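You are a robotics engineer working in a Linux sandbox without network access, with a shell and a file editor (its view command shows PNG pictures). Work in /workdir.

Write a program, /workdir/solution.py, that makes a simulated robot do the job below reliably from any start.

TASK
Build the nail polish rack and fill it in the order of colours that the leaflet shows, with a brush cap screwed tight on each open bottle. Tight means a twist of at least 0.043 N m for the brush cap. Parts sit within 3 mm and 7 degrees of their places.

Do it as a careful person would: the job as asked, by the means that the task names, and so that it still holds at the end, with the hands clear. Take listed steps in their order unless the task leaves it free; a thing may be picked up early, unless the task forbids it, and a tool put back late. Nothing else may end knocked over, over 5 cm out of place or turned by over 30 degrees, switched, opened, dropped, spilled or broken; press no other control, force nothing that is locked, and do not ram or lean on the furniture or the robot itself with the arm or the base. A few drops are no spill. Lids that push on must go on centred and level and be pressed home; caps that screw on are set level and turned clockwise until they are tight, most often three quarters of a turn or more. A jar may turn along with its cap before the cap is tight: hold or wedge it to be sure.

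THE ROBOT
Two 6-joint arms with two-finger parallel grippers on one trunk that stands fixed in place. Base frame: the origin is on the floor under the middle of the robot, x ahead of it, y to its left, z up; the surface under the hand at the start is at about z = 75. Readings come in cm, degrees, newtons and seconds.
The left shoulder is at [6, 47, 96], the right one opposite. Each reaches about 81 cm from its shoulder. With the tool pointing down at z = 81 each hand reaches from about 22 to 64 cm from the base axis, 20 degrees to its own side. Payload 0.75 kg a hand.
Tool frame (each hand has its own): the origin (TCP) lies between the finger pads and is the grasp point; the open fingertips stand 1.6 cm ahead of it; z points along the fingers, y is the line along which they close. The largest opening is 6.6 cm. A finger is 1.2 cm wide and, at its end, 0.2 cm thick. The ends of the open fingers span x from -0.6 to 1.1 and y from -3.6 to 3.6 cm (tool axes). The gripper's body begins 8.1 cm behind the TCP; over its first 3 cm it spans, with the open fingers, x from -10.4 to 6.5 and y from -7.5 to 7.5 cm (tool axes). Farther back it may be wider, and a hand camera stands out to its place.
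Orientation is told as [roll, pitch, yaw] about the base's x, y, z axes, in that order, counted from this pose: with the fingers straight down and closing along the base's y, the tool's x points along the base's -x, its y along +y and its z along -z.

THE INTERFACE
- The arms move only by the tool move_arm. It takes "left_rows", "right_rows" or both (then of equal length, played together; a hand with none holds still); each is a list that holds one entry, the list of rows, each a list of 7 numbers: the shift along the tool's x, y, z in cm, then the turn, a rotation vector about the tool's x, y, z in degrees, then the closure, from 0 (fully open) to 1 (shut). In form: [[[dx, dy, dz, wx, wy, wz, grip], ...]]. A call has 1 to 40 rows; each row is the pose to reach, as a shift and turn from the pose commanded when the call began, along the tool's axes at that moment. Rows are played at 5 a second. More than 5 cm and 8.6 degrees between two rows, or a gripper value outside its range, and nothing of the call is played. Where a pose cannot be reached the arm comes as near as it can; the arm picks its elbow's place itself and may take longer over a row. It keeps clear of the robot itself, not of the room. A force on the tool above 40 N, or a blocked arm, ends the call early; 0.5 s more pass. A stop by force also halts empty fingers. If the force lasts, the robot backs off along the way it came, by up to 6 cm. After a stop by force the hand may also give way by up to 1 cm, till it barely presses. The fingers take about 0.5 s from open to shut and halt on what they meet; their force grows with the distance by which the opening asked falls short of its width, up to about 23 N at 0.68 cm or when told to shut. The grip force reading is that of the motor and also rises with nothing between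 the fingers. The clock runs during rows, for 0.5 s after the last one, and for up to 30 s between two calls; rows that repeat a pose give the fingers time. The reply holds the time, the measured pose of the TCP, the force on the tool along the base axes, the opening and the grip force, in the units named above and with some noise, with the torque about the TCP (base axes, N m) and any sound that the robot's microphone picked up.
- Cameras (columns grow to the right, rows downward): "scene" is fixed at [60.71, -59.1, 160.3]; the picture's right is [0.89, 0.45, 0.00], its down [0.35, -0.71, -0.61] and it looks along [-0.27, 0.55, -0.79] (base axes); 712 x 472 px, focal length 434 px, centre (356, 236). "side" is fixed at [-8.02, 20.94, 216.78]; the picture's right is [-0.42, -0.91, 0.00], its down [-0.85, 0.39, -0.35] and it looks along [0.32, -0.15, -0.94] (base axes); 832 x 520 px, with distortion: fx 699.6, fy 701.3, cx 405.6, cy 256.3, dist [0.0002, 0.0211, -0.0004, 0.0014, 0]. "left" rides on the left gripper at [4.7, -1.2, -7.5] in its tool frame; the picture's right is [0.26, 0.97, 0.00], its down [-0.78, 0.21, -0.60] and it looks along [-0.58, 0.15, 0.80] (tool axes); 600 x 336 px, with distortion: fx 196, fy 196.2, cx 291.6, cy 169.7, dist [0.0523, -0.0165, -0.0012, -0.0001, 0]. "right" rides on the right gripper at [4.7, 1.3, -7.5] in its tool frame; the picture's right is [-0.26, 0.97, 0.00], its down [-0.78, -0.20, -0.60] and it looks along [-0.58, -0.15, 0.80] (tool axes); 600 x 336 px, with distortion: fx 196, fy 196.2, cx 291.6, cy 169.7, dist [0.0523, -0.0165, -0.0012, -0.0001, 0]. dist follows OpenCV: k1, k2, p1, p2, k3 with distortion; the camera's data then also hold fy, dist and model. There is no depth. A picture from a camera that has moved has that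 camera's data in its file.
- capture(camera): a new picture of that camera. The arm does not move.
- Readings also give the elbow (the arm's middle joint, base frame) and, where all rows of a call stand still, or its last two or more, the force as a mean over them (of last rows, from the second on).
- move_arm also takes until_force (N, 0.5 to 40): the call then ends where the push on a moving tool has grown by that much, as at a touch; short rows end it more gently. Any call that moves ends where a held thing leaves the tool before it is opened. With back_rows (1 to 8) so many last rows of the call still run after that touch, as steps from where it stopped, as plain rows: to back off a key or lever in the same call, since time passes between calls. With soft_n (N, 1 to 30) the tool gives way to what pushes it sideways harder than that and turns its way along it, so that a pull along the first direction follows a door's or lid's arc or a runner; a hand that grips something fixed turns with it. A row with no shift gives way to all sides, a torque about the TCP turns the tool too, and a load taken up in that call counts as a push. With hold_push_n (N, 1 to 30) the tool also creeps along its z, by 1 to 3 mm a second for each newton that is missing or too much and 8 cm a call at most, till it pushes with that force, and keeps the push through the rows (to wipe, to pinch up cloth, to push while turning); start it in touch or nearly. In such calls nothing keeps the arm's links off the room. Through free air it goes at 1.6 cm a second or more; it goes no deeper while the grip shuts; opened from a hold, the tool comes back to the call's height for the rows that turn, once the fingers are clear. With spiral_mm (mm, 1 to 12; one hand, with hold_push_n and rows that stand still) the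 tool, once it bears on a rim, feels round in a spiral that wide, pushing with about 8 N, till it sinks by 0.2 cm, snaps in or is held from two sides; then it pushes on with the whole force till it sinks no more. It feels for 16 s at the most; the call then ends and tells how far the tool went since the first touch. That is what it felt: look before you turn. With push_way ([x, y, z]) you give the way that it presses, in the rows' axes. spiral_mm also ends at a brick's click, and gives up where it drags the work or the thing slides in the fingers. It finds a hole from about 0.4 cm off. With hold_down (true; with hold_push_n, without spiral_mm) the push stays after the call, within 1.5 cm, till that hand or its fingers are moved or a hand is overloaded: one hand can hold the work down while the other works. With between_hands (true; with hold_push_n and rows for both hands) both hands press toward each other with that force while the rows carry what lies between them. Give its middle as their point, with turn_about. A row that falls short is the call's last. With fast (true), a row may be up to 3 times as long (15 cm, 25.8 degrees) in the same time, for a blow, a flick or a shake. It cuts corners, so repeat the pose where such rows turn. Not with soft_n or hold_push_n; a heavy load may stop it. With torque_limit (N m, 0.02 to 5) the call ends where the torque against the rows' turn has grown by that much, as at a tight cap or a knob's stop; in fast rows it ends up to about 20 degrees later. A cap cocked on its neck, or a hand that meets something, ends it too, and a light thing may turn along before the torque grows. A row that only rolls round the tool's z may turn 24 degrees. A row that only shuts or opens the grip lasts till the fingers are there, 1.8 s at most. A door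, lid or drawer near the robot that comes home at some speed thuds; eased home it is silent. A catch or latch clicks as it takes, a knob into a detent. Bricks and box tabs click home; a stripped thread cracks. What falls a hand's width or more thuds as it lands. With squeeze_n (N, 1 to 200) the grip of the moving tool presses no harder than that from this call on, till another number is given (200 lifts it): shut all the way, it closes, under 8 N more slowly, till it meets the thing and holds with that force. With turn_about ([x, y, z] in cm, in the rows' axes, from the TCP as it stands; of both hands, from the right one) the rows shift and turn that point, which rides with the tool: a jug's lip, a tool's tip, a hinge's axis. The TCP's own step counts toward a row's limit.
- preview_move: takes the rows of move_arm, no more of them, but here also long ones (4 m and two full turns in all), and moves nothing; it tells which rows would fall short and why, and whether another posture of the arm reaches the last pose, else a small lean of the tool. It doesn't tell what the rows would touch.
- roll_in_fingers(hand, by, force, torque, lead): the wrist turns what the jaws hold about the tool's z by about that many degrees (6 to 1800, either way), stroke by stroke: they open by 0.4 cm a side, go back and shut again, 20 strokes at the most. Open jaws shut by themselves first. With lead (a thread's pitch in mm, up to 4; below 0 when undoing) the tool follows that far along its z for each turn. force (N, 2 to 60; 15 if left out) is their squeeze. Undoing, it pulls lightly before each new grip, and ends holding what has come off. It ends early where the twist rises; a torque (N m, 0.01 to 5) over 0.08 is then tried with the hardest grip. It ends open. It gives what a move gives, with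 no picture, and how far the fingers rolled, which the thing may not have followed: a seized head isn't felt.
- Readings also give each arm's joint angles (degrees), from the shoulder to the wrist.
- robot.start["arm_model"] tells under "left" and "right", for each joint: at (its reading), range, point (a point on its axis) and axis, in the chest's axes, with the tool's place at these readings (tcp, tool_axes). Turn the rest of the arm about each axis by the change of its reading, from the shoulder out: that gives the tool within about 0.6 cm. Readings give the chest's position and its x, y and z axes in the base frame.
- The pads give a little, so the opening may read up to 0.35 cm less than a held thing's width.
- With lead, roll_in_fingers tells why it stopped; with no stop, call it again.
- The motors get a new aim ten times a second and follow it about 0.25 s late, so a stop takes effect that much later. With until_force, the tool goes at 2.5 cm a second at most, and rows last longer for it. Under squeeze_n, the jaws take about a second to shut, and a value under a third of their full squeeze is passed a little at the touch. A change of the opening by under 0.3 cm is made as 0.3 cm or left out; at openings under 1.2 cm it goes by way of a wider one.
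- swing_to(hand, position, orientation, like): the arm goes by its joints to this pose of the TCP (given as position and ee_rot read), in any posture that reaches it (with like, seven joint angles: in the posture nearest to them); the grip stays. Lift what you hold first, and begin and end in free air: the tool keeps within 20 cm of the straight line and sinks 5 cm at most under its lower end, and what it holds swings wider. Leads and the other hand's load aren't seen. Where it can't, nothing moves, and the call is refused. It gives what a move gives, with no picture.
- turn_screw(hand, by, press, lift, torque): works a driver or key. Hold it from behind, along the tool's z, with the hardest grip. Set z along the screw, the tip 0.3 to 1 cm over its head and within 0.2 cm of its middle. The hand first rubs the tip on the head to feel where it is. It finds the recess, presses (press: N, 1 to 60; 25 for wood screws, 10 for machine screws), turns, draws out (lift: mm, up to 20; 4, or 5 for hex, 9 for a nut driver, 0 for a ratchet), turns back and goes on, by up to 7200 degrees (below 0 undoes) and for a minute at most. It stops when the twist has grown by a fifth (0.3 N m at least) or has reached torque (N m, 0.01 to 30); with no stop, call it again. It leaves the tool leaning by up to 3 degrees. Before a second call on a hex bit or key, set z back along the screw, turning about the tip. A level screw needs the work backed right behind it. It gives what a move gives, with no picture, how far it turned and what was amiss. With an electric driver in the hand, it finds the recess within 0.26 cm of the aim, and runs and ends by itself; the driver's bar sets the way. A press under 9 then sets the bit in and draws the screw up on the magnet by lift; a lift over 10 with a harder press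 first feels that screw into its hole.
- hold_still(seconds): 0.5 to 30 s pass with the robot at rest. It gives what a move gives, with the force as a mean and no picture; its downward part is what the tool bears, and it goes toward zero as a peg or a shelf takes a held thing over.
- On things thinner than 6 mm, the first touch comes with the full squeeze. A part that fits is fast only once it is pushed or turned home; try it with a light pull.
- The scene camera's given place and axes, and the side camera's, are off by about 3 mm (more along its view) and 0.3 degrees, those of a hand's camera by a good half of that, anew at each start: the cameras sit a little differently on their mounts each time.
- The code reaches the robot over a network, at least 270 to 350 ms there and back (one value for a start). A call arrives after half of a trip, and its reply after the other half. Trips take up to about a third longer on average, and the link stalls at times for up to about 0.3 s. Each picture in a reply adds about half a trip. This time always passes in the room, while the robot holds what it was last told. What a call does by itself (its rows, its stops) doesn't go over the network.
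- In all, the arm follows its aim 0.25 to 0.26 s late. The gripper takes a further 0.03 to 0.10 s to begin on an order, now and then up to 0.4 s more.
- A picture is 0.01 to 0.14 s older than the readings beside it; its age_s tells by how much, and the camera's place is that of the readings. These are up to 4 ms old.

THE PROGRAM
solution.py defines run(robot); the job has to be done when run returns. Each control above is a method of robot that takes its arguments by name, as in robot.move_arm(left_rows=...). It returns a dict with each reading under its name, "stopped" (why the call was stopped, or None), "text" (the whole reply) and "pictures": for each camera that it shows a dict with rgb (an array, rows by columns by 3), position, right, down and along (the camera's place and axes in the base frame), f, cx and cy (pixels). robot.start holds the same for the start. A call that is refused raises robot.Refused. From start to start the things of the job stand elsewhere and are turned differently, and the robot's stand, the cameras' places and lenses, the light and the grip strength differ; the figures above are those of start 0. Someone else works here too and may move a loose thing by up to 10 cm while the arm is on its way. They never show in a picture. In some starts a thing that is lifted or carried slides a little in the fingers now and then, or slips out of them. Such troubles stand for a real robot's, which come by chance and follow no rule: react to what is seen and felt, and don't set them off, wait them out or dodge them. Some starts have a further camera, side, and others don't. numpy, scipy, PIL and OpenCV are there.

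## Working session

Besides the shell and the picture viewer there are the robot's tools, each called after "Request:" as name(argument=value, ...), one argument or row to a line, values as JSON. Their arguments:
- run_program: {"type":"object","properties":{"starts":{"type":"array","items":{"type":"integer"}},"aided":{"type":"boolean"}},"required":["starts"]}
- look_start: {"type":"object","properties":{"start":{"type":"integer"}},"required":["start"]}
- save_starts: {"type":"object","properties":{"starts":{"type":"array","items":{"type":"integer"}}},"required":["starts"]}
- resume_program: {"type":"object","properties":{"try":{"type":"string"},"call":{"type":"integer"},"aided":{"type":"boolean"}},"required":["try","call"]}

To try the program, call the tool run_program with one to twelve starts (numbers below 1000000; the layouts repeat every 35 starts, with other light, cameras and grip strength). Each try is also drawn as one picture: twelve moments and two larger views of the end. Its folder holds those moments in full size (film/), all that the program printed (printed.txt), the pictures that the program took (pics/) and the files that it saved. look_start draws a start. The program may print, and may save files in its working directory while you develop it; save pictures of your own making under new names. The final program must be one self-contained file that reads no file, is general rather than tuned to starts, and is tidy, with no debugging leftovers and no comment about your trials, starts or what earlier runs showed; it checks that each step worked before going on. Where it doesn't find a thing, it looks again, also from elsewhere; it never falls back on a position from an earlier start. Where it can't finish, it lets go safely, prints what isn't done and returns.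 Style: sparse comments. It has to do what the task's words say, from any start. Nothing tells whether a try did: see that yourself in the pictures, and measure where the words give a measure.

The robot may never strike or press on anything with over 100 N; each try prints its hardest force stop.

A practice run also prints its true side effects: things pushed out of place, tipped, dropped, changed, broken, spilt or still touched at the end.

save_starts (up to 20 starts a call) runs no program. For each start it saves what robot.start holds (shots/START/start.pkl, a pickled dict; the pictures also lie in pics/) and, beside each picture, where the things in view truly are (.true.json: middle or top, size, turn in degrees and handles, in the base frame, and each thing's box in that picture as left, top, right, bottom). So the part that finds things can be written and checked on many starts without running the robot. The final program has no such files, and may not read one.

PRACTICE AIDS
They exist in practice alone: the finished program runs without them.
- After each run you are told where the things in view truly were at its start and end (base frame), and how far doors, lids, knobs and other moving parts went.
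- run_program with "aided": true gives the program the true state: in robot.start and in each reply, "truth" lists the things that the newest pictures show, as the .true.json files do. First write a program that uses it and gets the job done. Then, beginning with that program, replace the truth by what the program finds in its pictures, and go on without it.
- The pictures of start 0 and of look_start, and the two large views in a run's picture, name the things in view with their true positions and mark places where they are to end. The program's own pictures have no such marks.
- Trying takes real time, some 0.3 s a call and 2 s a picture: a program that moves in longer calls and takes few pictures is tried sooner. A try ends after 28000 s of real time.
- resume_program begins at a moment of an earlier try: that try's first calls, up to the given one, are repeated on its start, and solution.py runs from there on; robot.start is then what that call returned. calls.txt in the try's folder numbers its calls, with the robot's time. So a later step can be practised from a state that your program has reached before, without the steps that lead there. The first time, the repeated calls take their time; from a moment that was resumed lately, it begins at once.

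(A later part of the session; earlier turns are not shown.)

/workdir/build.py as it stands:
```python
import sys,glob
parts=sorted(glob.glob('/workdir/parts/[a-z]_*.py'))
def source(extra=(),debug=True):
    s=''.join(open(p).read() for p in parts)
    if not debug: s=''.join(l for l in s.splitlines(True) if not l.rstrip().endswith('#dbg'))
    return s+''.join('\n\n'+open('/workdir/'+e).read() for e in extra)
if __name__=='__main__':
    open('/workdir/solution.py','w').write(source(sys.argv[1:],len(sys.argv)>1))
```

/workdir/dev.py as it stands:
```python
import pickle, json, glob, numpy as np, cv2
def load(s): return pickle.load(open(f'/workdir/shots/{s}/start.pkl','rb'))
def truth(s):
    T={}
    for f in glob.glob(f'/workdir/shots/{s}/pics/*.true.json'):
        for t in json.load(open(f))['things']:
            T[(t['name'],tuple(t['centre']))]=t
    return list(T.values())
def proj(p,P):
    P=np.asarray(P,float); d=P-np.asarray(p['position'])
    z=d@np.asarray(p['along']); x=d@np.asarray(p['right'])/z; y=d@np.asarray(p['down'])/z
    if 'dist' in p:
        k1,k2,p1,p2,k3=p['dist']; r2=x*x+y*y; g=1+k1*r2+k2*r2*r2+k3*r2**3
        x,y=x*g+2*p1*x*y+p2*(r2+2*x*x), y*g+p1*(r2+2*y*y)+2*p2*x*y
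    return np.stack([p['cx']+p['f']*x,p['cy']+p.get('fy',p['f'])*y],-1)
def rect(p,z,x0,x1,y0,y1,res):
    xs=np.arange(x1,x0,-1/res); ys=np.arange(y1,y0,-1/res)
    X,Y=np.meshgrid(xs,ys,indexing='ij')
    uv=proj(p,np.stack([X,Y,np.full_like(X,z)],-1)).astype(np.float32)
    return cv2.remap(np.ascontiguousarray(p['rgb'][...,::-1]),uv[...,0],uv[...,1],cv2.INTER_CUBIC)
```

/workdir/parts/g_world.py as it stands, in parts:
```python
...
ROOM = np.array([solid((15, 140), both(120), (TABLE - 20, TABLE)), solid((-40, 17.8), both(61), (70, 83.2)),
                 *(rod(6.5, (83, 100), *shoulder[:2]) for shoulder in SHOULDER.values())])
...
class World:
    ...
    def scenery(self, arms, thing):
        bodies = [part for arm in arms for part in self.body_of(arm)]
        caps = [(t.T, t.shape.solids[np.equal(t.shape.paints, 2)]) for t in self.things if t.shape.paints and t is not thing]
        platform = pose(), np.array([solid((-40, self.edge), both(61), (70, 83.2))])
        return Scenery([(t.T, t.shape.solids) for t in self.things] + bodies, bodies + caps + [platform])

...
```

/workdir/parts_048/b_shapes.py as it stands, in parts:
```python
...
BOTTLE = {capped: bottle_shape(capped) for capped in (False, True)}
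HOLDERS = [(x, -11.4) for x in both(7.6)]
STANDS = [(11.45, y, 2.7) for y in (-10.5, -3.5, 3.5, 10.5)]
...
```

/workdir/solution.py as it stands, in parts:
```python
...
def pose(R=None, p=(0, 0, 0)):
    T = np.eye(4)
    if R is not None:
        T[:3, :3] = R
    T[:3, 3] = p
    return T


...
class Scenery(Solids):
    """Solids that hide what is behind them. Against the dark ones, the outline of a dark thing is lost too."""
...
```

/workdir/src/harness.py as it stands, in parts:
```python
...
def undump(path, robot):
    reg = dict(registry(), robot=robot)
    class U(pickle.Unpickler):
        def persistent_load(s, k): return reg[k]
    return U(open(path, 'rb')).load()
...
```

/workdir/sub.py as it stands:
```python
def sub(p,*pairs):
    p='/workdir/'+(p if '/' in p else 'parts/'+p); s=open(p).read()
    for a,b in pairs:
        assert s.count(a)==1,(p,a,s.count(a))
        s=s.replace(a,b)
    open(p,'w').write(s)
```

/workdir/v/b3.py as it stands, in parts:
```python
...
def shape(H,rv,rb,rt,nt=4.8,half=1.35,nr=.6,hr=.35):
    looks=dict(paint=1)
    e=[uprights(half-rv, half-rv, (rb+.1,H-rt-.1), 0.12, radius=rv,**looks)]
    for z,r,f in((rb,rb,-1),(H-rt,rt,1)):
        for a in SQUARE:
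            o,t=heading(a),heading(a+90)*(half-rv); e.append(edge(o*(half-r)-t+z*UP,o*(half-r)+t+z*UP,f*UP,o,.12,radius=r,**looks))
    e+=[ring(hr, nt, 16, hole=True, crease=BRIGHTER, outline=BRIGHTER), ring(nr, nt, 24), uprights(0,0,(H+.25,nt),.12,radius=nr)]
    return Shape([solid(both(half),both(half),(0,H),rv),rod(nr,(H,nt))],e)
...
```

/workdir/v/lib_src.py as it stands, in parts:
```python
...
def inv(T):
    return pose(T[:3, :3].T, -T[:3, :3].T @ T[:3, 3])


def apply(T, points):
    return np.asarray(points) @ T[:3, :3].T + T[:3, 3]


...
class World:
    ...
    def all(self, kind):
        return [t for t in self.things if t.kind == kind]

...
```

View /workdir/v/a.png

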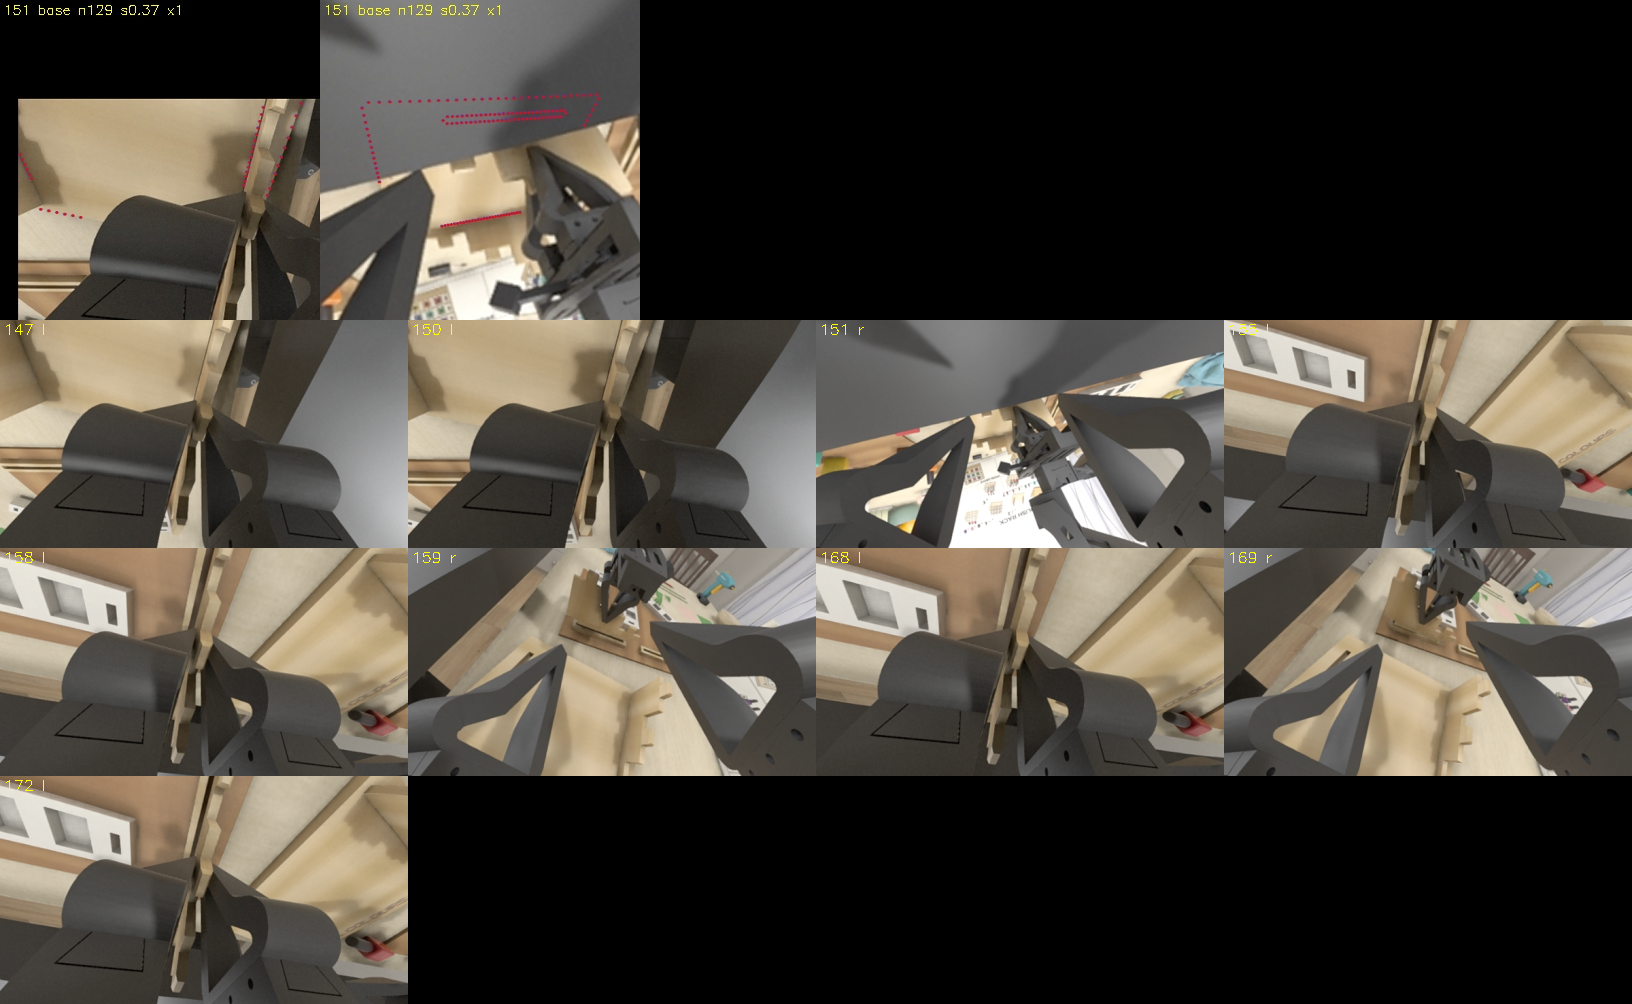

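```bash
cd /workdir; cat > v/r7.py <<'EOF'
from lib import *
for d in sorted(glob.glob('runs/048_*'))+sorted(glob.glob('runs/041_*'))[:6]:
    W=undump(sorted(glob.glob(d+'/ck_*'))[0],None).world; t=W.all('tray')[0]
    print(d[-2:],*[apply(inv(t.T),s.at) for s in W.all('side')],end=' | ' if int(d[-2:])%2 else '\n')
print()
for n in range(0,8):
    L=json.load(open(sorted(glob.glob('shots/%d/pics/*scene*.true.json'%n))[0])); L=L if isinstance(L,list) else L.get('things',L)
    tr=[x for x in L if 'tray' in x['name']]; ss=[x for x in L if 'side' in x['name']]
    if not tr or not ss: print(n,{x['name'] for x in L}); continue
    tr=max(tr,key=lambda x:x['centre'][1]); print(n,tr['size'],[np.array(s['centre'])-tr['centre'] for s in ss],tr.get('yaw'))
EOF
./py v/r7.py 2>&1 | cut -c1-220
```

```text
35 [  7.59 -11.06   4.47] [ -7.63 -11.08   4.46] | 36 [  7.59 -11.07   4.49] [ -7.62 -11.07   4.5 ]
37 [  7.62 -11.04   4.47] [ -7.62 -11.05   4.5 ] | 38 [  7.62 -11.03   4.44] [ -7.57 -11.05   4.45]
39 [  7.62 -11.04   4.45] [ -7.62 -11.09   4.48] | 40 [  7.6  -11.04   4.45] [ -7.6  -11.04   4.49]
41 [  7.6  -11.04   4.49] [ -7.62 -11.04   4.48] | 42 [  7.61 -11.04   4.45] [ -7.6  -11.06   4.5 ]
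43 [ -7.6  -11.01   4.45] [  7.63 -11.01   4.44] | 44 [ -7.62 -11.05   4.46] [  7.62 -11.06   4.47]
45 [  7.61 -11.05   4.49] [ -7.61 -11.06   4.5 ] | 46 [  7.6  -11.05   4.47] [ -7.6  -11.05   4.48]
13 [  7.61 -11.04   4.48] [ -7.63 -11.04   4.47] | 23 [ -7.63 -11.06   4.49] [  7.6  -11.06   4.48] | 24 [  7.58 -11.03   4.47] [ -7.63 -11.03   4.46]
25 [  7.6  -11.05   4.46] [ -7.64 -11.05   4.47] | 27 [  7.62 -11.04   4.46] [ -7.59 -11.05   4.48] | 28 [  7.61 -11.01   4.46] [ -7.63 -11.04   4.46]

0 {'polish rack base', 'polish bottle', 'stepped side', 'pocket tier', 'brush cap'}
1 {'polish rack base', 'polish bottle', 'stepped side', 'pocket tier', 'brush cap'}
2 {'polish rack base', 'polish bottle', 'stepped side', 'pocket tier', 'brush cap'}
3 {'polish rack base', 'polish bottle', 'stepped side', 'pocket tier', 'brush cap'}
4 {'polish rack base', 'polish bottle', 'stepped side', 'pocket tier', 'brush cap'}
5 {'polish rack base', 'polish bottle', 'stepped side', 'pocket tier', 'brush cap'}
6 {'polish rack base', 'polish bottle', 'stepped side', 'pocket tier', 'brush cap'}
7 {'polish rack base', 'polish bottle', 'stepped side', 'pocket tier', 'brush cap'}
```

```bash
cd /workdir; cat > /tmp/e7.py <<'EOF'
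from sub import sub
sub('b_shapes.py',("(x, -11.4) for x","(x, -11.05) for x"))
sub('g_world.py',("return Scenery([(t.T, t.shape.solids) for t in self.things] + bodies, bodies","return Scenery([(t.T, t.shape.solids) for t in self.things] + bodies + [(pose(), ROOM[1:])], bodies"))
EOF
PYTHONPATH=. python3 /tmp/e7.py
python3 build.py src/harness.py src/dev.py; python3 -m pyflakes solution.py 2>&1 | head; ./py v/r1.py 048 40 44 46; grep -h "slipped" runs/04[01]_*/log.txt runs/039_*/log.txt | head; rm -rf parts_049; cp -r parts parts_049; df -h /workdir | tail -1; du -sh runs
```

```text
python3.13: No module named pyflakes
40 edge 16.4 ['0.36/0.82', '0.24/0.87', '0.19/0.81', '0.17/0.81']  7s
44 edge 29.0 ['0.32/0.96', '0.51/0.93 NEW [ 29.42 -25.5   75.43]', '0.31/0.89', '0.40/0.87'] GONE [ 40.71 -51.37  75.84] 3s
46 edge 28.8 ['0.35/0.97', '0.40/0.96', '0.56/0.97', '0.33/0.95']  3s
TROUBLE the tier has slipped out of the fingers 162
TROUBLE the tier has slipped out of the fingers 189
TROUBLE the cap has slipped out of the fingers 511
TROUBLE the green bottle has slipped out of the fingers 449
/dev/vda        252G   11G   71G  13% /
8.2G	runs
```

Request:
run_program(
  starts=[47,49,51,52,53,55,56,57,59,61,79,81],
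)

```text
start 47: the program ran to its end; ended at 3798 s after 1560 calls; force stops 0; side effects: none; picture: runs/049_start47/film.png
truly, at the start (base frame, cm): polish rack base middle [36.5, 1.1, 75.7], turned 119.0 degrees; stepped side middle [33.9, 20.7, 80.1], turned -89.0 degrees; stepped side middle [49.1, 21.0, 80.1], turned -89.0 degrees; pocket tier middle [33.7, 41.8, 76.4], turned -84.0 degrees; pocket tier middle [40.7, 35.8, 76.4], turned -89.0 degrees; pocket tier middle [54.5, 36.2, 76.4], turned -2.0 degrees; polish bottle middle [42.0, -33.1, 79.1], turned 156.0 degrees; polish bottle middle [41.4, -11.3, 76.3], turned -118.0 degrees; polish bottle middle [26.1, -40.0, 79.1], turned -41.0 degrees; polish bottle middle [39.8, -37.8, 79.1], turned 167.0 degrees; polish bottle middle [25.9, -20.2, 78.0], turned 86.0 degrees; polish bottle middle [24.6, -24.7, 79.1], turned -72.0 degrees; polish bottle middle [42.9, -25.6, 78.0], turned -101.0 degrees; polish bottle middle [45.2, -16.0, 78.0], turned 28.0 degrees; polish bottle middle [35.9, -33.0, 78.0], turned -70.0 degrees; brush cap middle [53.6, -16.0, 76.7], turned 129.0 degrees
truly, at the end (base frame, cm): polish rack base middle [31.0, 1.1, 75.7], turned 79.0 degrees; stepped side middle [28.3, -6.7, 79.9], turned 79.0 degrees; stepped side middle [31.4, 9.4, 79.9], turned 79.0 degrees; pocket tier middle [34.5, 0.5, 78.5], turned 79.0 degrees; pocket tier middle [29.9, 1.4, 81.1], turned 79.0 degrees; pocket tier middle [25.3, 2.3, 83.7], turned -101.0 degrees; polish bottle middle [33.7, -4.1, 81.6], turned 79.0 degrees; polish bottle middle [34.4, 0.5, 81.6], turned -11.0 degrees; polish bottle middle [35.5, 5.3, 81.6], turned 169.0 degrees; polish bottle middle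 [29.0, -3.2, 84.2], turned 78.0 degrees; polish bottle middle [29.9, 1.5, 83.1], turned 167.0 degrees; polish bottle middle [30.7, 6.1, 84.2], turned 79.0 degrees; polish bottle middle [24.4, -2.5, 85.7], turned -11.0 degrees; polish bottle middle [25.3, 2.3, 85.7], turned 76.0 degrees; polish bottle middle [26.2, 7.0, 85.7], turned -14.0 degrees; brush cap middle [26.2, 7.0, 87.5], turned 167.0 degrees
Trouble: the tier does not take the yellow bottle.
Trouble: the orange bottle has slipped out of the fingers.
Trouble: the red bottle is not where it was.
Trouble: the cap is not where it was.
Trouble: the cap is missing.
Trouble: the cap is not where it was.
Trouble: the cap cannot be taken.
DONE ['the purple bottle has no tight cap']

start 49: the program ran to its end; ended at 2013 s after 968 calls; force stops 0; side effects: none; picture: runs/049_start49/film.png
truly, at the start (base frame, cm): polish rack base middle [49.8, 2.8, 75.7], turned -102.0 degrees; stepped side middle [37.7, 20.4, 80.1], turned -92.0 degrees; stepped side middle [52.9, 20.0, 80.1], turned -92.0 degrees; pocket tier middle [36.2, 35.5, 76.4], turned -92.0 degrees; pocket tier middle [45.2, 35.2, 76.4], turned -92.0 degrees; pocket tier middle [54.2, 35.0, 76.4], turned -92.0 degrees; polish bottle middle [47.9, -11.7, 76.3], turned 67.0 degrees; polish bottle middle [34.1, -29.8, 79.1], turned 132.0 degrees; polish bottle middle [51.9, -31.7, 79.1], turned -121.0 degrees; polish bottle middle [42.7, -26.6, 79.1], turned -15.0 degrees; polish bottle middle [33.6, -24.7, 78.0], turned -44.0 degrees; polish bottle middle [44.3, -33.5, 79.1], turned 149.0 degrees; polish bottle middle [43.3, -41.0, 78.0], turned 176.0 degrees; polish bottle middle [32.1, -44.7, 77.7], turned 133.0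 degrees; polish bottle middle [53.0, -40.5, 78.0], turned -91.0 degrees; brush cap middle [54.9, -12.6, 75.9], turned 153.0 degrees
truly, at the end (base frame, cm): polish rack base middle [36.1, 2.7, 75.7], turned -12.0 degrees; stepped side middle [44.4, 2.1, 79.9], turned -12.0 degrees; stepped side middle [28.4, 5.5, 79.9], turned -12.0 degrees; pocket tier middle [37.4, 8.3, 83.7], turned 168.0 degrees; pocket tier middle [35.4, -0.8, 78.5], turned 168.0 degrees; pocket tier middle [36.4, 3.7, 81.1], turned -12.0 degrees; polish bottle middle [30.8, 0.1, 81.6], turned -102.0 degrees; polish bottle middle [35.4, -0.8, 81.6], turned 78.0 degrees; polish bottle middle [40.1, -1.8, 81.6], turned 168.0 degrees; polish bottle middle [31.7, 4.8, 84.2], turned 78.0 degrees; polish bottle middle [36.4, 3.7, 83.1], turned 74.0 degrees; polish bottle middle [41.1, 2.7, 84.2], turned 168.0 degrees; polish bottle middle [32.7, 9.4, 85.7], turned 164.0 degrees; polish bottle middle [37.4, 8.3, 85.7], turned -12.0 degrees; polish bottle middle [42.1, 7.3, 85.7], turned -15.0 degrees; brush cap middle [36.4, 3.7, 84.9], turned 43.0 degrees
DONE []

start 51: the program ran to its end; ended at 2366 s after 1180 calls; force stops 0; side effects: none; picture: runs/049_start51/film.png
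truly, at the start (base frame, cm): polish rack base middle [50.0, 2.4, 75.7], turned -88.0 degrees; stepped side middle [42.0, 18.9, 80.1], turned -86.0 degrees; stepped side middle [57.1, 20.0, 80.1], turned -86.0 degrees; pocket tier middle [38.1, 39.9, 76.4], turned -114.0 degrees; pocket tier middle [48.9, 36.3, 76.4], turned 94.0 degrees; pocket tier middle [64.4, 34.7, 76.4], turned -4.0 degrees; polish bottle middle [45.5, -29.1, 79.1], turned -104.0 degrees; polish bottle middle [53.7, -31.9, 79.1], turned 147.0 degrees; polish bottle middle [70.1, -27.3, 76.3], turned -109.0 degrees; polish bottle middle [40.0, -33.3, 79.1], turned -105.0 degrees; polish bottle middle [47.8, -38.0, 78.0], turned 148.0 degrees; polish bottle middle [35.6, -14.9, 79.1], turned -32.0 degrees; polish bottle middle [38.8, -40.8, 78.0], turned 4.0 degrees; polish bottle middle [54.1, -38.0, 78.0], turned 145.0 degrees; polish bottle middle [43.0, -44.6, 77.4], turned 10.0 degrees; brush cap middle [64.4, -10.4, 75.9], turned -39.0 degrees
truly, at the end (base frame, cm): polish rack base middle [39.3, -0.8, 75.7], turned -177.0 degrees; stepped side middle [47.6, -1.7, 79.9], turned -177.0 degrees; stepped side middle [31.2, -2.3, 79.9], turned -177.0 degrees; pocket tier middle [39.2, 2.6, 78.5], turned -178.0 degrees; pocket tier middle [39.7, -6.7, 83.7], turned -178.0 degrees; pocket tier middle [39.4, -2.0, 81.1], turned 2.0 degrees; polish bottle middle [44.0, 2.8, 81.6], turned -176.0 degrees; polish bottle middle [39.2, 2.6, 81.6], turned -87.0 degrees; polish bottle middle [34.5, 2.4, 81.6], turned -89.0 degrees; polish bottle middle [44.2, -1.9, 84.2], turned 92.0 degrees; polish bottle middle [39.4, -2.0, 83.1], turned 89.0 degrees; polish bottle middle [34.7, -2.2, 84.2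], turned 2.0 degrees; polish bottle middle [44.5, -6.5, 85.7], turned 0.0 degrees; polish bottle middle [39.7, -6.7, 85.7], turned 89.0 degrees; polish bottle middle [34.9, -6.9, 85.7], turned -91.0 degrees; brush cap middle [34.9, -6.9, 87.5], turned -46.0 degrees
Trouble: the tier has slipped out of the fingers.
Trouble: the tier is not where it was.
Trouble: the cap is not where it was.
Trouble: the cap is held the wrong way round.
DONE []

start 52: the program ran to its end; ended at 1866 s after 902 calls; force stops 0; side effects: none; picture: runs/049_start52/film.png
truly, at the start (base frame, cm): polish rack base middle [46.1, 4.2, 75.7], turned -95.0 degrees; stepped side middle [36.0, 24.6, 80.1], turned -90.0 degrees; stepped side middle [51.2, 24.7, 80.1], turned -90.0 degrees; pocket tier middle [30.6, 47.4, 76.4], turned 89.0 degrees; pocket tier middle [43.2, 46.8, 76.4], turned -73.0 degrees; pocket tier middle [58.8, 38.2, 76.4], turned 101.0 degrees; polish bottle middle [40.6, -18.1, 79.1], turned 78.0 degrees; polish bottle middle [30.8, -5.3, 76.3], turned -93.0 degrees; polish bottle middle [44.5, -10.9, 79.1], turned -77.0 degrees; polish bottle middle [27.4, -43.5, 76.3], turned -14.0 degrees; polish bottle middle [51.8, -28.7, 78.0], turned -70.0 degrees; polish bottle middle [42.8, -32.6, 79.1], turned 35.0 degrees; polish bottle middle [59.9, -29.6, 77.7], turned -138.0 degrees; polish bottle middle [47.1, -27.1, 78.0], turned -19.0 degrees; polish bottle middle [34.9, -37.1, 78.0], turned -139.0 degrees; brush cap middle [52.6, -12.0, 76.5], turned -164.0 degrees
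truly, at the end (base frame, cm): polish rack base middle [36.0, 4.6, 75.7], turned -15.0 degrees; stepped side middle [28.5, 7.9, 79.9], turned -15.0 degrees; stepped side middle [44.3, 3.6, 79.9], turned -15.0 degrees; pocket tier middle [35.2, 1.2, 78.5], turned -15.0 degrees; pocket tier middle [36.3, 5.7, 81.1], turned 165.0 degrees; pocket tier middle [37.6, 10.2, 83.7], turned -15.0 degrees; polish bottle middle [30.6, 2.5, 81.6], turned -106.0 degrees; polish bottle middle [35.2, 1.2, 81.6], turned 76.0 degrees; polish bottle middle [39.8, -0.1, 81.6], turned -106.0 degrees; polish bottle middle [31.6, 7.0, 84.2], turned 164.0 degrees; polish bottle middle [36.3, 5.8, 83.1], turned -18.0 degrees; polish bottle middle [40.9, 4.4, 84.2], turned -16.0 degrees; polish bottle middle [33.0, 11.5, 85.7], turned -107.0 degrees; polish bottle middle [37.6, 10.2, 85.7], turned -107.0 degrees; polish bottle middle [42.3, 8.9, 85.7], turned -16.0 degrees; brush cap middle [37.6, 10.2, 87.5], turned -165.0 degrees
DONE []

start 53: the program ran to its end; ended at 2406 s after 1135 calls; force stops 0; side effects: none; picture: runs/049_start53/film.png
truly, at the start (base frame, cm): polish rack base middle [42.6, 13.4, 75.7], turned 94.0 degrees; stepped side middle [37.4, 29.2, 80.1], turned -88.0 degrees; stepped side middle [52.6, 29.8, 80.1], turned -88.0 degrees; pocket tier middle [36.3, 51.2, 76.4], turned 82.0 degrees; pocket tier middle [44.0, 44.5, 76.4], turned -88.0 degrees; pocket tier middle [64.9, 36.8, 76.2], turned 2.0 degrees; polish bottle middle [33.5, -14.1, 79.1], turned 169.0 degrees; polish bottle middle [60.5, -23.7, 78.5], turned 65.0 degrees; polish bottle middle [34.2, -21.4, 79.1], turned 53.0 degrees; polish bottle middle [47.4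, -9.4, 79.1], turned 171.0 degrees; polish bottle middle [37.4, -2.5, 76.3], turned -23.0 degrees; polish bottle middle [43.3, -17.3, 79.1], turned -18.0 degrees; polish bottle middle [31.0, -31.0, 78.0], turned -150.0 degrees; polish bottle middle [29.9, -1.7, 76.3], turned 5.0 degrees; polish bottle middle [48.1, -26.0, 78.0], turned 66.0 degrees; brush cap middle [50.4, -2.4, 75.9], turned -124.0 degrees
truly, at the end (base frame, cm): polish rack base middle [34.2, 7.8, 75.7], turned 84.0 degrees; stepped side middle [33.8, 16.0, 79.9], turned 84.0 degrees; stepped side middle [32.1, -0.3, 79.9], turned 84.0 degrees; pocket tier middle [37.7, 7.4, 78.5], turned -96.0 degrees; pocket tier middle [33.0, 7.8, 81.1], turned 84.0 degrees; pocket tier middle [28.3, 8.3, 83.7], turned -96.0 degrees; polish bottle middle [37.2, 2.7, 81.6], turned 83.0 degrees; polish bottle middle [37.6, 7.5, 81.6], turned 84.0 degrees; polish bottle middle [38.1, 12.2, 81.6], turned 174.0 degrees; polish bottle middle [32.5, 3.0, 84.2], turned 84.0 degrees; polish bottle middle [33.0, 7.8, 83.1], turned 171.0 degrees; polish bottle middle [33.6, 12.6, 84.2], turned 84.0 degrees; polish bottle middle [27.8, 3.5, 85.7], turned -100.0 degrees; polish bottle middle [28.3, 8.3, 85.7], turned -10.0 degrees; polish bottle middle [28.8, 13.1, 85.7], turned -10.0 degrees; brush cap middle [28.3, 8.3, 87.5], turned 20.0 degrees
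Trouble: the tier is not where it was.
Trouble: the red bottle is not where it was.
Trouble: the cap is held the wrong way round.
Trouble: the cap has moved.
DONE []

start 55: the program ran to its end; ended at 2102 s after 1009 calls; force stops 0; side effects: none; picture: runs/049_start55/film.png
truly, at the start (base frame, cm): polish rack base middle [43.7, -6.2, 75.7], turned -91.0 degrees; stepped side middle [37.7, 16.4, 80.1], turned -92.0 degrees; stepped side middle [52.9, 15.9, 80.1], turned -92.0 degrees; pocket tier middle [37.7, 35.4, 76.4], turned -94.0 degrees; pocket tier middle [45.3, 31.2, 76.4], turned -92.0 degrees; pocket tier middle [56.4, 31.9, 76.4], turned 109.0 degrees; polish bottle middle [35.7, -23.7, 79.1], turned -52.0 degrees; polish bottle middle [63.8, -41.0, 76.3], turned 146.0 degrees; polish bottle middle [27.1, -53.9, 76.3], turned -33.0 degrees; polish bottle middle [47.1, -29.2, 79.1], turned 148.0 degrees; polish bottle middle [31.8, -36.8, 78.0], turned -150.0 degrees; polish bottle middle [32.9, -42.1, 79.1], turned -144.0 degrees; polish bottle middle [46.4, -48.0, 78.0], turned -164.0 degrees; polish bottle middle [30.2, -30.4, 78.0], turned 178.0 degrees; polish bottle middle [50.9, -39.4, 78.0], turned -4.0 degrees; brush cap middle [59.0, -16.6, 75.9], turned -105.0 degrees
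truly, at the end (base frame, cm): polish rack base middle [35.2, -0.3, 75.7], turned -1.0 degrees; stepped side middle [43.4, 0.6, 79.9], turned -1.0 degrees; stepped side middle [27.0, 1.1, 79.9], turned -1.0 degrees; pocket tier middle [35.1, -3.8, 78.5], turned 179.0 degrees; pocket tier middle [35.3, 5.6, 83.7], turned -2.0 degrees; pocket tier middle [35.2, 0.9, 81.1], turned 178.0 degrees; polish bottle middle [30.3, -3.8, 81.6], turned 90.0 degrees; polish bottle middle [35.1, -3.9, 81.6], turned 89.0 degrees; polish bottle middle [39.8, -4.0, 81.6], turned 179.0 degrees; polish bottle middle [30.5, 1.0, 84.2], turned -93.0 degrees; polish bottle middle [35.1, 0.8, 83.1], turned -3.0 degrees; polish bottle middle [40.0, 0.6, 84.2], turned -2.0 degrees; polish bottle middle [30.5, 5.7, 85.7], turned -5.0 degrees; polish bottle middle [35.3, 5.6, 85.7], turned 175.0 degrees; polish bottle middle [40.0, 5.3, 85.7], turned -92.0 degrees; brush cap middle [35.3, 5.6, 87.5], turned -64.0 degrees
Trouble: the cap is held the wrong way round.
Trouble: the cap has moved.
DONE []

start 56: the program ran to its end; ended at 2348 s after 1123 calls; force stops 0; side effects: none; picture: runs/049_start56/film.png
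truly, at the start (base frame, cm): polish rack base middle [37.5, 4.9, 75.7], turned -74.0 degrees; stepped side middle [32.3, 24.2, 80.1], turned -88.0 degrees; stepped side middle [47.5, 24.8, 80.1], turned -88.0 degrees; pocket tier middle [29.2, 43.7, 76.4], turned -74.0 degrees; pocket tier middle [38.9, 39.5, 76.4], turned -88.0 degrees; pocket tier middle [49.1, 36.6, 76.4], turned -97.0 degrees; polish bottle middle [44.7, -20.4, 79.1], turned 13.0 degrees; polish bottle middle [51.3, -23.8, 79.1], turned -112.0 degrees; polish bottle middle [32.1, -37.3, 79.1], turned -2.0 degrees; polish bottle middle [39.9, -7.2, 76.9], turned -90.0 degrees; polish bottle middle [31.8, -23.0, 78.0], turned 94.0 degrees; polish bottle middle [47.2, -28.2, 79.1], turned 4.0 degrees; polish bottle middle [37.0, -25.9, 78.0], turned 130.0 degrees; polish bottle middle [30.7, -10.8, 78.0], turned -45.0 degrees; polish bottle middle [41.9, -35.5, 78.0], turned -88.0 degrees; brush cap middle [55.3, -13.4, 75.9], turned -75.0 degrees
truly, at the end (base frame, cm): polish rack base middle [31.9, 2.5, 75.7], turned -92.0 degrees; stepped side middle [32.7, -5.7, 79.9], turned -92.0 degrees; stepped side middle [33.5, 10.7, 79.9], turned -92.0 degrees; pocket tier middle [37.8, 2.3, 83.7], turned 87.0 degrees; pocket tier middle [33.1, 2.5, 81.1], turned -93.0 degrees; pocket tier middle [28.4, 2.7, 78.5], turned -93.0 degrees; polish bottle middle [28.7, 7.5, 81.6], turned 87.0 degrees; polish bottle middle [28.5, 2.8, 81.6], turned 178.0 degrees; polish bottle middle [28.3, -2.1, 81.6], turned -3.0 degrees; polish bottle middle [33.3, 7.3, 84.2], turned 177.0 degrees; polish bottle middle [33.1, 2.6, 83.1], turned -3.0 degrees; polish bottle middle [33.0, -2.2, 84.2], turned 177.0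 degrees; polish bottle middle [38.0, 7.1, 85.7], turned 87.0 degrees; polish bottle middle [37.8, 2.3, 85.7], turned -6.0 degrees; polish bottle middle [37.6, -2.5, 85.7], turned 84.0 degrees; brush cap middle [37.6, -2.5, 87.5], turned -172.0 degrees
Trouble: the blue bottle is not where it was.
Trouble: the tier does not take the red bottle.
Trouble: the cap is not where it was.
DONE []

start 57: the program ran to its end; ended at 2559 s after 1191 calls; force stops 0; side effects: none; picture: runs/049_start57/film.png
truly, at the start (base frame, cm): polish rack base middle [44.6, -1.2, 75.7], turned -4.0 degrees; stepped side middle [31.9, 19.5, 80.1], turned -90.0 degrees; stepped side middle [47.1, 19.5, 80.1], turned -90.0 degrees; pocket tier middle [28.7, 41.7, 76.4], turned 112.0 degrees; pocket tier middle [39.0, 34.5, 76.4], turned -90.0 degrees; pocket tier middle [58.9, 30.4, 76.2], turned -148.0 degrees; polish bottle middle [41.1, -12.5, 76.3], turned -123.0 degrees; polish bottle middle [28.2, -35.8, 79.1], turned -2.0 degrees; polish bottle middle [31.5, -26.3, 79.1], turned -105.0 degrees; polish bottle middle [59.1, -29.0, 76.3], turned -89.0 degrees; polish bottle middle [45.5, -37.5, 78.0], turned -81.0 degrees; polish bottle middle [35.2, -34.0, 79.1], turned -7.0 degrees; polish bottle middle [32.6, -44.4, 77.8], turned 128.0 degrees; polish bottle middle [25.1, -30.6, 78.0], turned 20.0 degrees; polish bottle middle [37.7, -13.7, 77.6], turned 163.0 degrees; brush cap middle [50.8, -15.8, 76.5], turned 54.0 degrees
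truly, at the end (base frame, cm): polish rack base middle [32.5, -0.2, 75.7], turned -3.0 degrees; stepped side middle [24.3, 1.4, 79.9], turned -2.0 degrees; stepped side middle [40.7, 0.6, 79.9], turned -2.0 degrees; pocket tier middle [32.7, 5.7, 83.7], turned -3.0 degrees; pocket tier middle [32.6, 1.0, 81.1], turned -3.0 degrees; pocket tier middle [32.4, -3.7, 78.5], turned 177.0 degrees; polish bottle middle [27.6, -3.4, 81.6], turned 177.0 degrees; polish bottle middle [32.4, -3.7, 81.6], turned 175.0 degrees; polish bottle middle [37.1, -4.0, 81.6], turned -93.0 degrees; polish bottle middle [27.8, 1.2, 84.2], turned -5.0 degrees; polish bottle middle [32.6, 1.0, 83.1], turned -96.0 degrees; polish bottle middle [37.4, 0.6, 84.2], turned -3.0 degrees; polish bottle middle [27.9, 5.9, 85.7], turned -97.0 degrees; polish bottle middle [32.7, 5.7, 85.7], turned -6.0 degrees; polish bottle middle [37.6, 5.4, 85.7], turned 174.0 degrees; brush cap middle [27.9, 5.9, 87.5], turned -96.0 degrees
Trouble: the cap is held the wrong way round.
Trouble: the cap is not where it was.
DONE []

start 59: the program ran to its end; ended at 2024 s after 988 calls; force stops 0; side effects: none; picture: runs/049_start59/film.png
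truly, at the start (base frame, cm): polish rack base middle [48.5, 8.7, 75.7], turned -102.0 degrees; stepped side middle [36.1, 25.9, 80.1], turned -90.0 degrees; stepped side middle [51.3, 25.9, 80.1], turned -90.0 degrees; pocket tier middle [32.7, 47.9, 76.4], turned 80.0 degrees; pocket tier middle [43.3, 40.9, 76.4], turned -90.0 degrees; pocket tier middle [56.3, 39.1, 76.4], turned -154.0 degrees; polish bottle middle [44.2, -31.2, 79.1], turned -90.0 degrees; polish bottle middle [46.1, -6.4, 76.3], turned 131.0 degrees; polish bottle middle [38.9, -38.2, 79.1], turned -166.0 degrees; polish bottle middle [46.1, -38.8, 79.1], turned -103.0 degrees; polish bottle middle [44.8, -21.3, 78.0], turned 131.0 degrees; polish bottle middle [49.3, -31.0, 79.1], turned -26.0 degrees; polish bottle middle [30.2, -21.1, 78.0], turned 85.0 degrees; polish bottle middle [39.1, -25.5, 78.0], turned -173.0 degrees; polish bottle middle [33.4, -14.6, 78.0], turned -2.0 degrees; brush cap middle [53.9, -8.1, 75.9], turned -57.0 degrees
truly, at the end (base frame, cm): polish rack base middle [36.6, 2.8, 75.7], turned -12.0 degrees; stepped side middle [44.9, 2.3, 79.9], turned -12.0 degrees; stepped side middle [28.9, 5.7, 79.9], turned -12.0 degrees; pocket tier middle [36.9, 4.0, 81.1], turned 168.0 degrees; pocket tier middle [37.9, 8.6, 83.7], turned 168.0 degrees; pocket tier middle [36.0, -0.6, 78.5], turned 168.0 degrees; polish bottle middle [31.2, 0.4, 81.6], turned -100.0 degrees; polish bottle middle [35.9, -0.7, 81.6], turned -101.0 degrees; polish bottle middle [40.7, -1.6, 81.6], turned -102.0 degrees; polish bottle middle [32.2, 4.9, 84.2], turned -12.0 degrees; polish bottle middle [36.9, 4.0, 83.1], turned 164.0 degrees; polish bottle middle [41.5, 2.9, 84.2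], turned 168.0 degrees; polish bottle middle [33.2, 9.6, 85.7], turned 164.0 degrees; polish bottle middle [37.9, 8.6, 85.7], turned -16.0 degrees; polish bottle middle [42.6, 7.6, 85.7], turned -105.0 degrees; brush cap middle [37.9, 8.6, 87.5], turned -103.0 degrees
Trouble: the brown bottle is not where it was.
Trouble: the brown bottle has slipped out of the fingers.
DONE []

start 61: the program ran to its end; ended at 2363 s after 1140 calls; force stops 0; side effects: none; picture: runs/049_start61/film.png
truly, at the start (base frame, cm): polish rack base middle [47.9, -9.1, 75.7], turned -101.0 degrees; stepped side middle [41.4, 9.7, 80.1], turned -88.0 degrees; stepped side middle [56.6, 10.1, 80.1], turned -88.0 degrees; pocket tier middle [39.1, 24.6, 76.4], turned -88.0 degrees; pocket tier middle [50.3, 25.0, 76.4], turned 83.0 degrees; pocket tier middle [65.6, 26.5, 76.3], turned 51.0 degrees; polish bottle middle [54.9, -35.1, 79.1], turned 1.0 degrees; polish bottle middle [42.2, -21.6, 76.8], turned -98.0 degrees; polish bottle middle [49.9, -35.4, 79.1], turned 94.0 degrees; polish bottle middle [46.6, -52.6, 79.1], turned 29.0 degrees; polish bottle middle [50.6, -40.5, 78.0], turned -168.0 degrees; polish bottle middle [45.4, -21.3, 77.5], turned -143.0 degrees; polish bottle middle [39.3, -44.4, 78.0], turned -171.0 degrees; polish bottle middle [63.2, -40.8, 78.0], turned -100.0 degrees; polish bottle middle [58.2, -49.8, 78.0], turned 109.0 degrees; brush cap middle [64.7, -15.1, 75.9], turned -31.0 degrees
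truly, at the end (base frame, cm): polish rack base middle [38.3, -11.2, 75.7], turned -92.0 degrees; stepped side middle [39.2, -19.5, 79.9], turned -92.0 degrees; stepped side middle [39.7, -3.1, 79.9], turned -92.0 degrees; pocket tier middle [39.5, -11.3, 81.1], turned -92.0 degrees; pocket tier middle [34.8, -11.2, 78.5], turned 88.0 degrees; pocket tier middle [44.2, -11.5, 83.7], turned -92.0 degrees; polish bottle middle [34.8, -6.4, 81.6], turned -2.0 degrees; polish bottle middle [34.8, -11.1, 81.6], turned 176.0 degrees; polish bottle middle [34.6, -16.0, 81.6], turned -2.0 degrees; polish bottle middle [39.7, -6.6, 84.2], turned 178.0 degrees; polish bottle middle [39.5, -11.3, 83.1], turned 85.0 degrees; polish bottle middle [39.3, -16.1, 84.2], turned 88.0 degrees; polish bottle middle [44.4, -6.7, 85.7], turned 175.0 degrees; polish bottle middle [44.2, -11.5, 85.7], turned -95.0 degrees; polish bottle middle [44.0, -16.3, 85.7], turned 174.0 degrees; brush cap middle [44.2, -11.5, 87.5], turned 144.0 degrees
Trouble: the purple bottle has no cap where the fingers feel for it.
Trouble: the cap is not where it was.
DONE []

start 79: the program ran to its end; ended at 2078 s after 1019 calls; force stops 0; side effects: none; picture: runs/049_start79/film.png
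truly, at the start (base frame, cm): polish rack base middle [46.3, 0.5, 75.7], turned -74.0 degrees; stepped side middle [41.4, 21.1, 80.1], turned -90.0 degrees; stepped side middle [56.6, 21.0, 80.1], turned -90.0 degrees; pocket tier middle [37.7, 33.6, 76.4], turned -89.0 degrees; pocket tier middle [50.2, 40.7, 76.4], turned -87.0 degrees; pocket tier middle [68.5, 32.3, 76.2], turned -149.0 degrees; polish bottle middle [41.9, -49.6, 76.3], turned -33.0 degrees; polish bottle middle [46.8, -21.8, 79.1], turned 79.0 degrees; polish bottle middle [40.6, -25.8, 79.1], turned 121.0 degrees; polish bottle middle [63.8, -30.7, 79.1], turned 114.0 degrees; polish bottle middle [50.0, -26.2, 78.0], turned -1.0 degrees; polish bottle middle [49.1, -39.5, 79.1], turned -93.0 degrees; polish bottle middle [39.7, -43.1, 78.0], turned -177.0 degrees; polish bottle middle [51.4, -31.3, 78.0], turned 8.0 degrees; polish bottle middle [40.9, -32.7, 78.0], turned -130.0 degrees; brush cap middle [60.7, -14.8, 76.5], turned -179.0 degrees
truly, at the end (base frame, cm): polish rack base middle [39.9, 2.2, 75.7], turned 77.0 degrees; stepped side middle [36.8, -5.4, 79.9], turned 76.0 degrees; stepped side middle [40.6, 10.5, 79.9], turned 76.0 degrees; pocket tier middle [38.7, 2.5, 81.1], turned 76.0 degrees; pocket tier middle [43.3, 1.4, 78.5], turned -104.0 degrees; pocket tier middle [34.1, 3.7, 83.7], turned 76.0 degrees; polish bottle middle [42.1, -3.3, 81.6], turned 167.0 degrees; polish bottle middle [43.3, 1.5, 81.6], turned 76.0 degrees; polish bottle middle [44.5, 6.1, 81.6], turned 76.0 degrees; polish bottle middle [37.6, -2.2, 84.2], turned -104.0 degrees; polish bottle middle [38.7, 2.5, 83.1], turned -107.0 degrees; polish bottle middle [39.9, 7.1, 84.2], turned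 -104.0 degrees; polish bottle middle [33.0, -1.0, 85.7], turned -17.0 degrees; polish bottle middle [34.1, 3.7, 85.7], turned -17.0 degrees; polish bottle middle [35.3, 8.4, 85.7], turned 164.0 degrees; brush cap middle [35.3, 8.4, 87.5], turned -120.0 degrees
Trouble: there is no free way.
Trouble: the cap has slid in the fingers.
DONE []

start 81: the program ran to its end; ended at 4600 s after 1830 calls; force stops 3, the hardest at 40 N; side effects: none; picture: runs/049_start81/film.png
truly, at the start (base frame, cm): polish rack base middle [48.7, 9.6, 75.7], turned 179.0 degrees; stepped side middle [41.4, 30.4, 80.1], turned -92.0 degrees; stepped side middle [56.6, 30.0, 80.1], turned -92.0 degrees; pocket tier middle [41.1, 52.7, 76.4], turned -111.0 degrees; pocket tier middle [52.0, 45.2, 76.4], turned 91.0 degrees; pocket tier middle [57.9, 45.0, 76.4], turned -92.0 degrees; polish bottle middle [50.7, -8.4, 79.1], turned -107.0 degrees; polish bottle middle [61.2, -19.9, 79.1], turned 80.0 degrees; polish bottle middle [64.4, -26.5, 79.1], turned 32.0 degrees; polish bottle middle [54.6, -31.2, 79.1], turned -171.0 degrees; polish bottle middle [31.3, -14.7, 76.3], turned 97.0 degrees; polish bottle middle [49.6, -32.9, 79.1], turned -51.0 degrees; polish bottle middle [38.6, -14.1, 78.0], turned 62.0 degrees; polish bottle middle [47.7, -24.8, 78.0], turned -54.0 degrees; polish bottle middle [68.4, -32.2, 76.3], turned -45.0 degrees; brush cap middle [63.1, 3.2, 75.9], turned -99.0 degrees
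truly, at the end (base frame, cm): polish rack base middle [38.0, 6.2, 75.7], turned 91.0 degrees; stepped side middle [36.9, -2.0, 79.9], turned 91.0 degrees; stepped side middle [36.8, 14.4, 79.9], turned 91.0 degrees; pocket tier middle [41.5, 6.3, 78.5], turned 90.0 degrees; pocket tier middle [36.8, 6.1, 81.1], turned -90.0 degrees; pocket tier middle [32.1, 6.1, 83.7], turned 90.0 degrees; polish bottle middle [41.5, 1.5, 81.6], turned -179.0 degrees; polish bottle middle [41.4, 6.2, 81.6], turned -180.0 degrees; polish bottle middle [41.4, 11.0, 81.6], turned 90.0 degrees; polish bottle middle [36.8, 1.3, 84.2], turned 90.0 degrees; polish bottle middle [36.8, 6.1, 83.1], turned -89.0 degrees; polish bottle middle [36.8, 10.9, 84.2], turned -178.0 degrees; polish bottle middle [32.1, 1.3, 85.7], turned 180.0 degrees; polish bottle middle [32.2, 6.2, 85.7], turned -90.0 degrees; polish bottle middle [32.1, 10.9, 85.7], turned 177.0 degrees; brush cap middle [22.3, -0.4, 5.5], turned 168.0 degrees
Trouble: the cap is held the wrong way round.
Trouble: the cap does not sit right.
Trouble: the cap does not sit right.
Trouble: the cap has moved.
Trouble: the brown bottle does not take the cap.
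Trouble: the brown bottle has no cap where the fingers feel for it.
Trouble: the cap cannot be taken.
Trouble: the cap is not between the fingers.
Trouble: the cap cannot be taken.
Trouble: the cap is not where it was.
Trouble: the cap is missing.
Trouble: the cap cannot be taken.
Trouble: the blue bottle cannot be made out in the fingers.
Trouble: the yellow bottle has moved.
Trouble: the cap cannot be taken.
Trouble: the brown bottle has moved.
Trouble: the cap cannot be taken.
Trouble: the cap cannot be taken.
Trouble: the cap cannot be taken.
Trouble: the cap cannot be taken.
DONE ['the purple bottle has no tight cap', 'the pink bottle has no tight cap']
```

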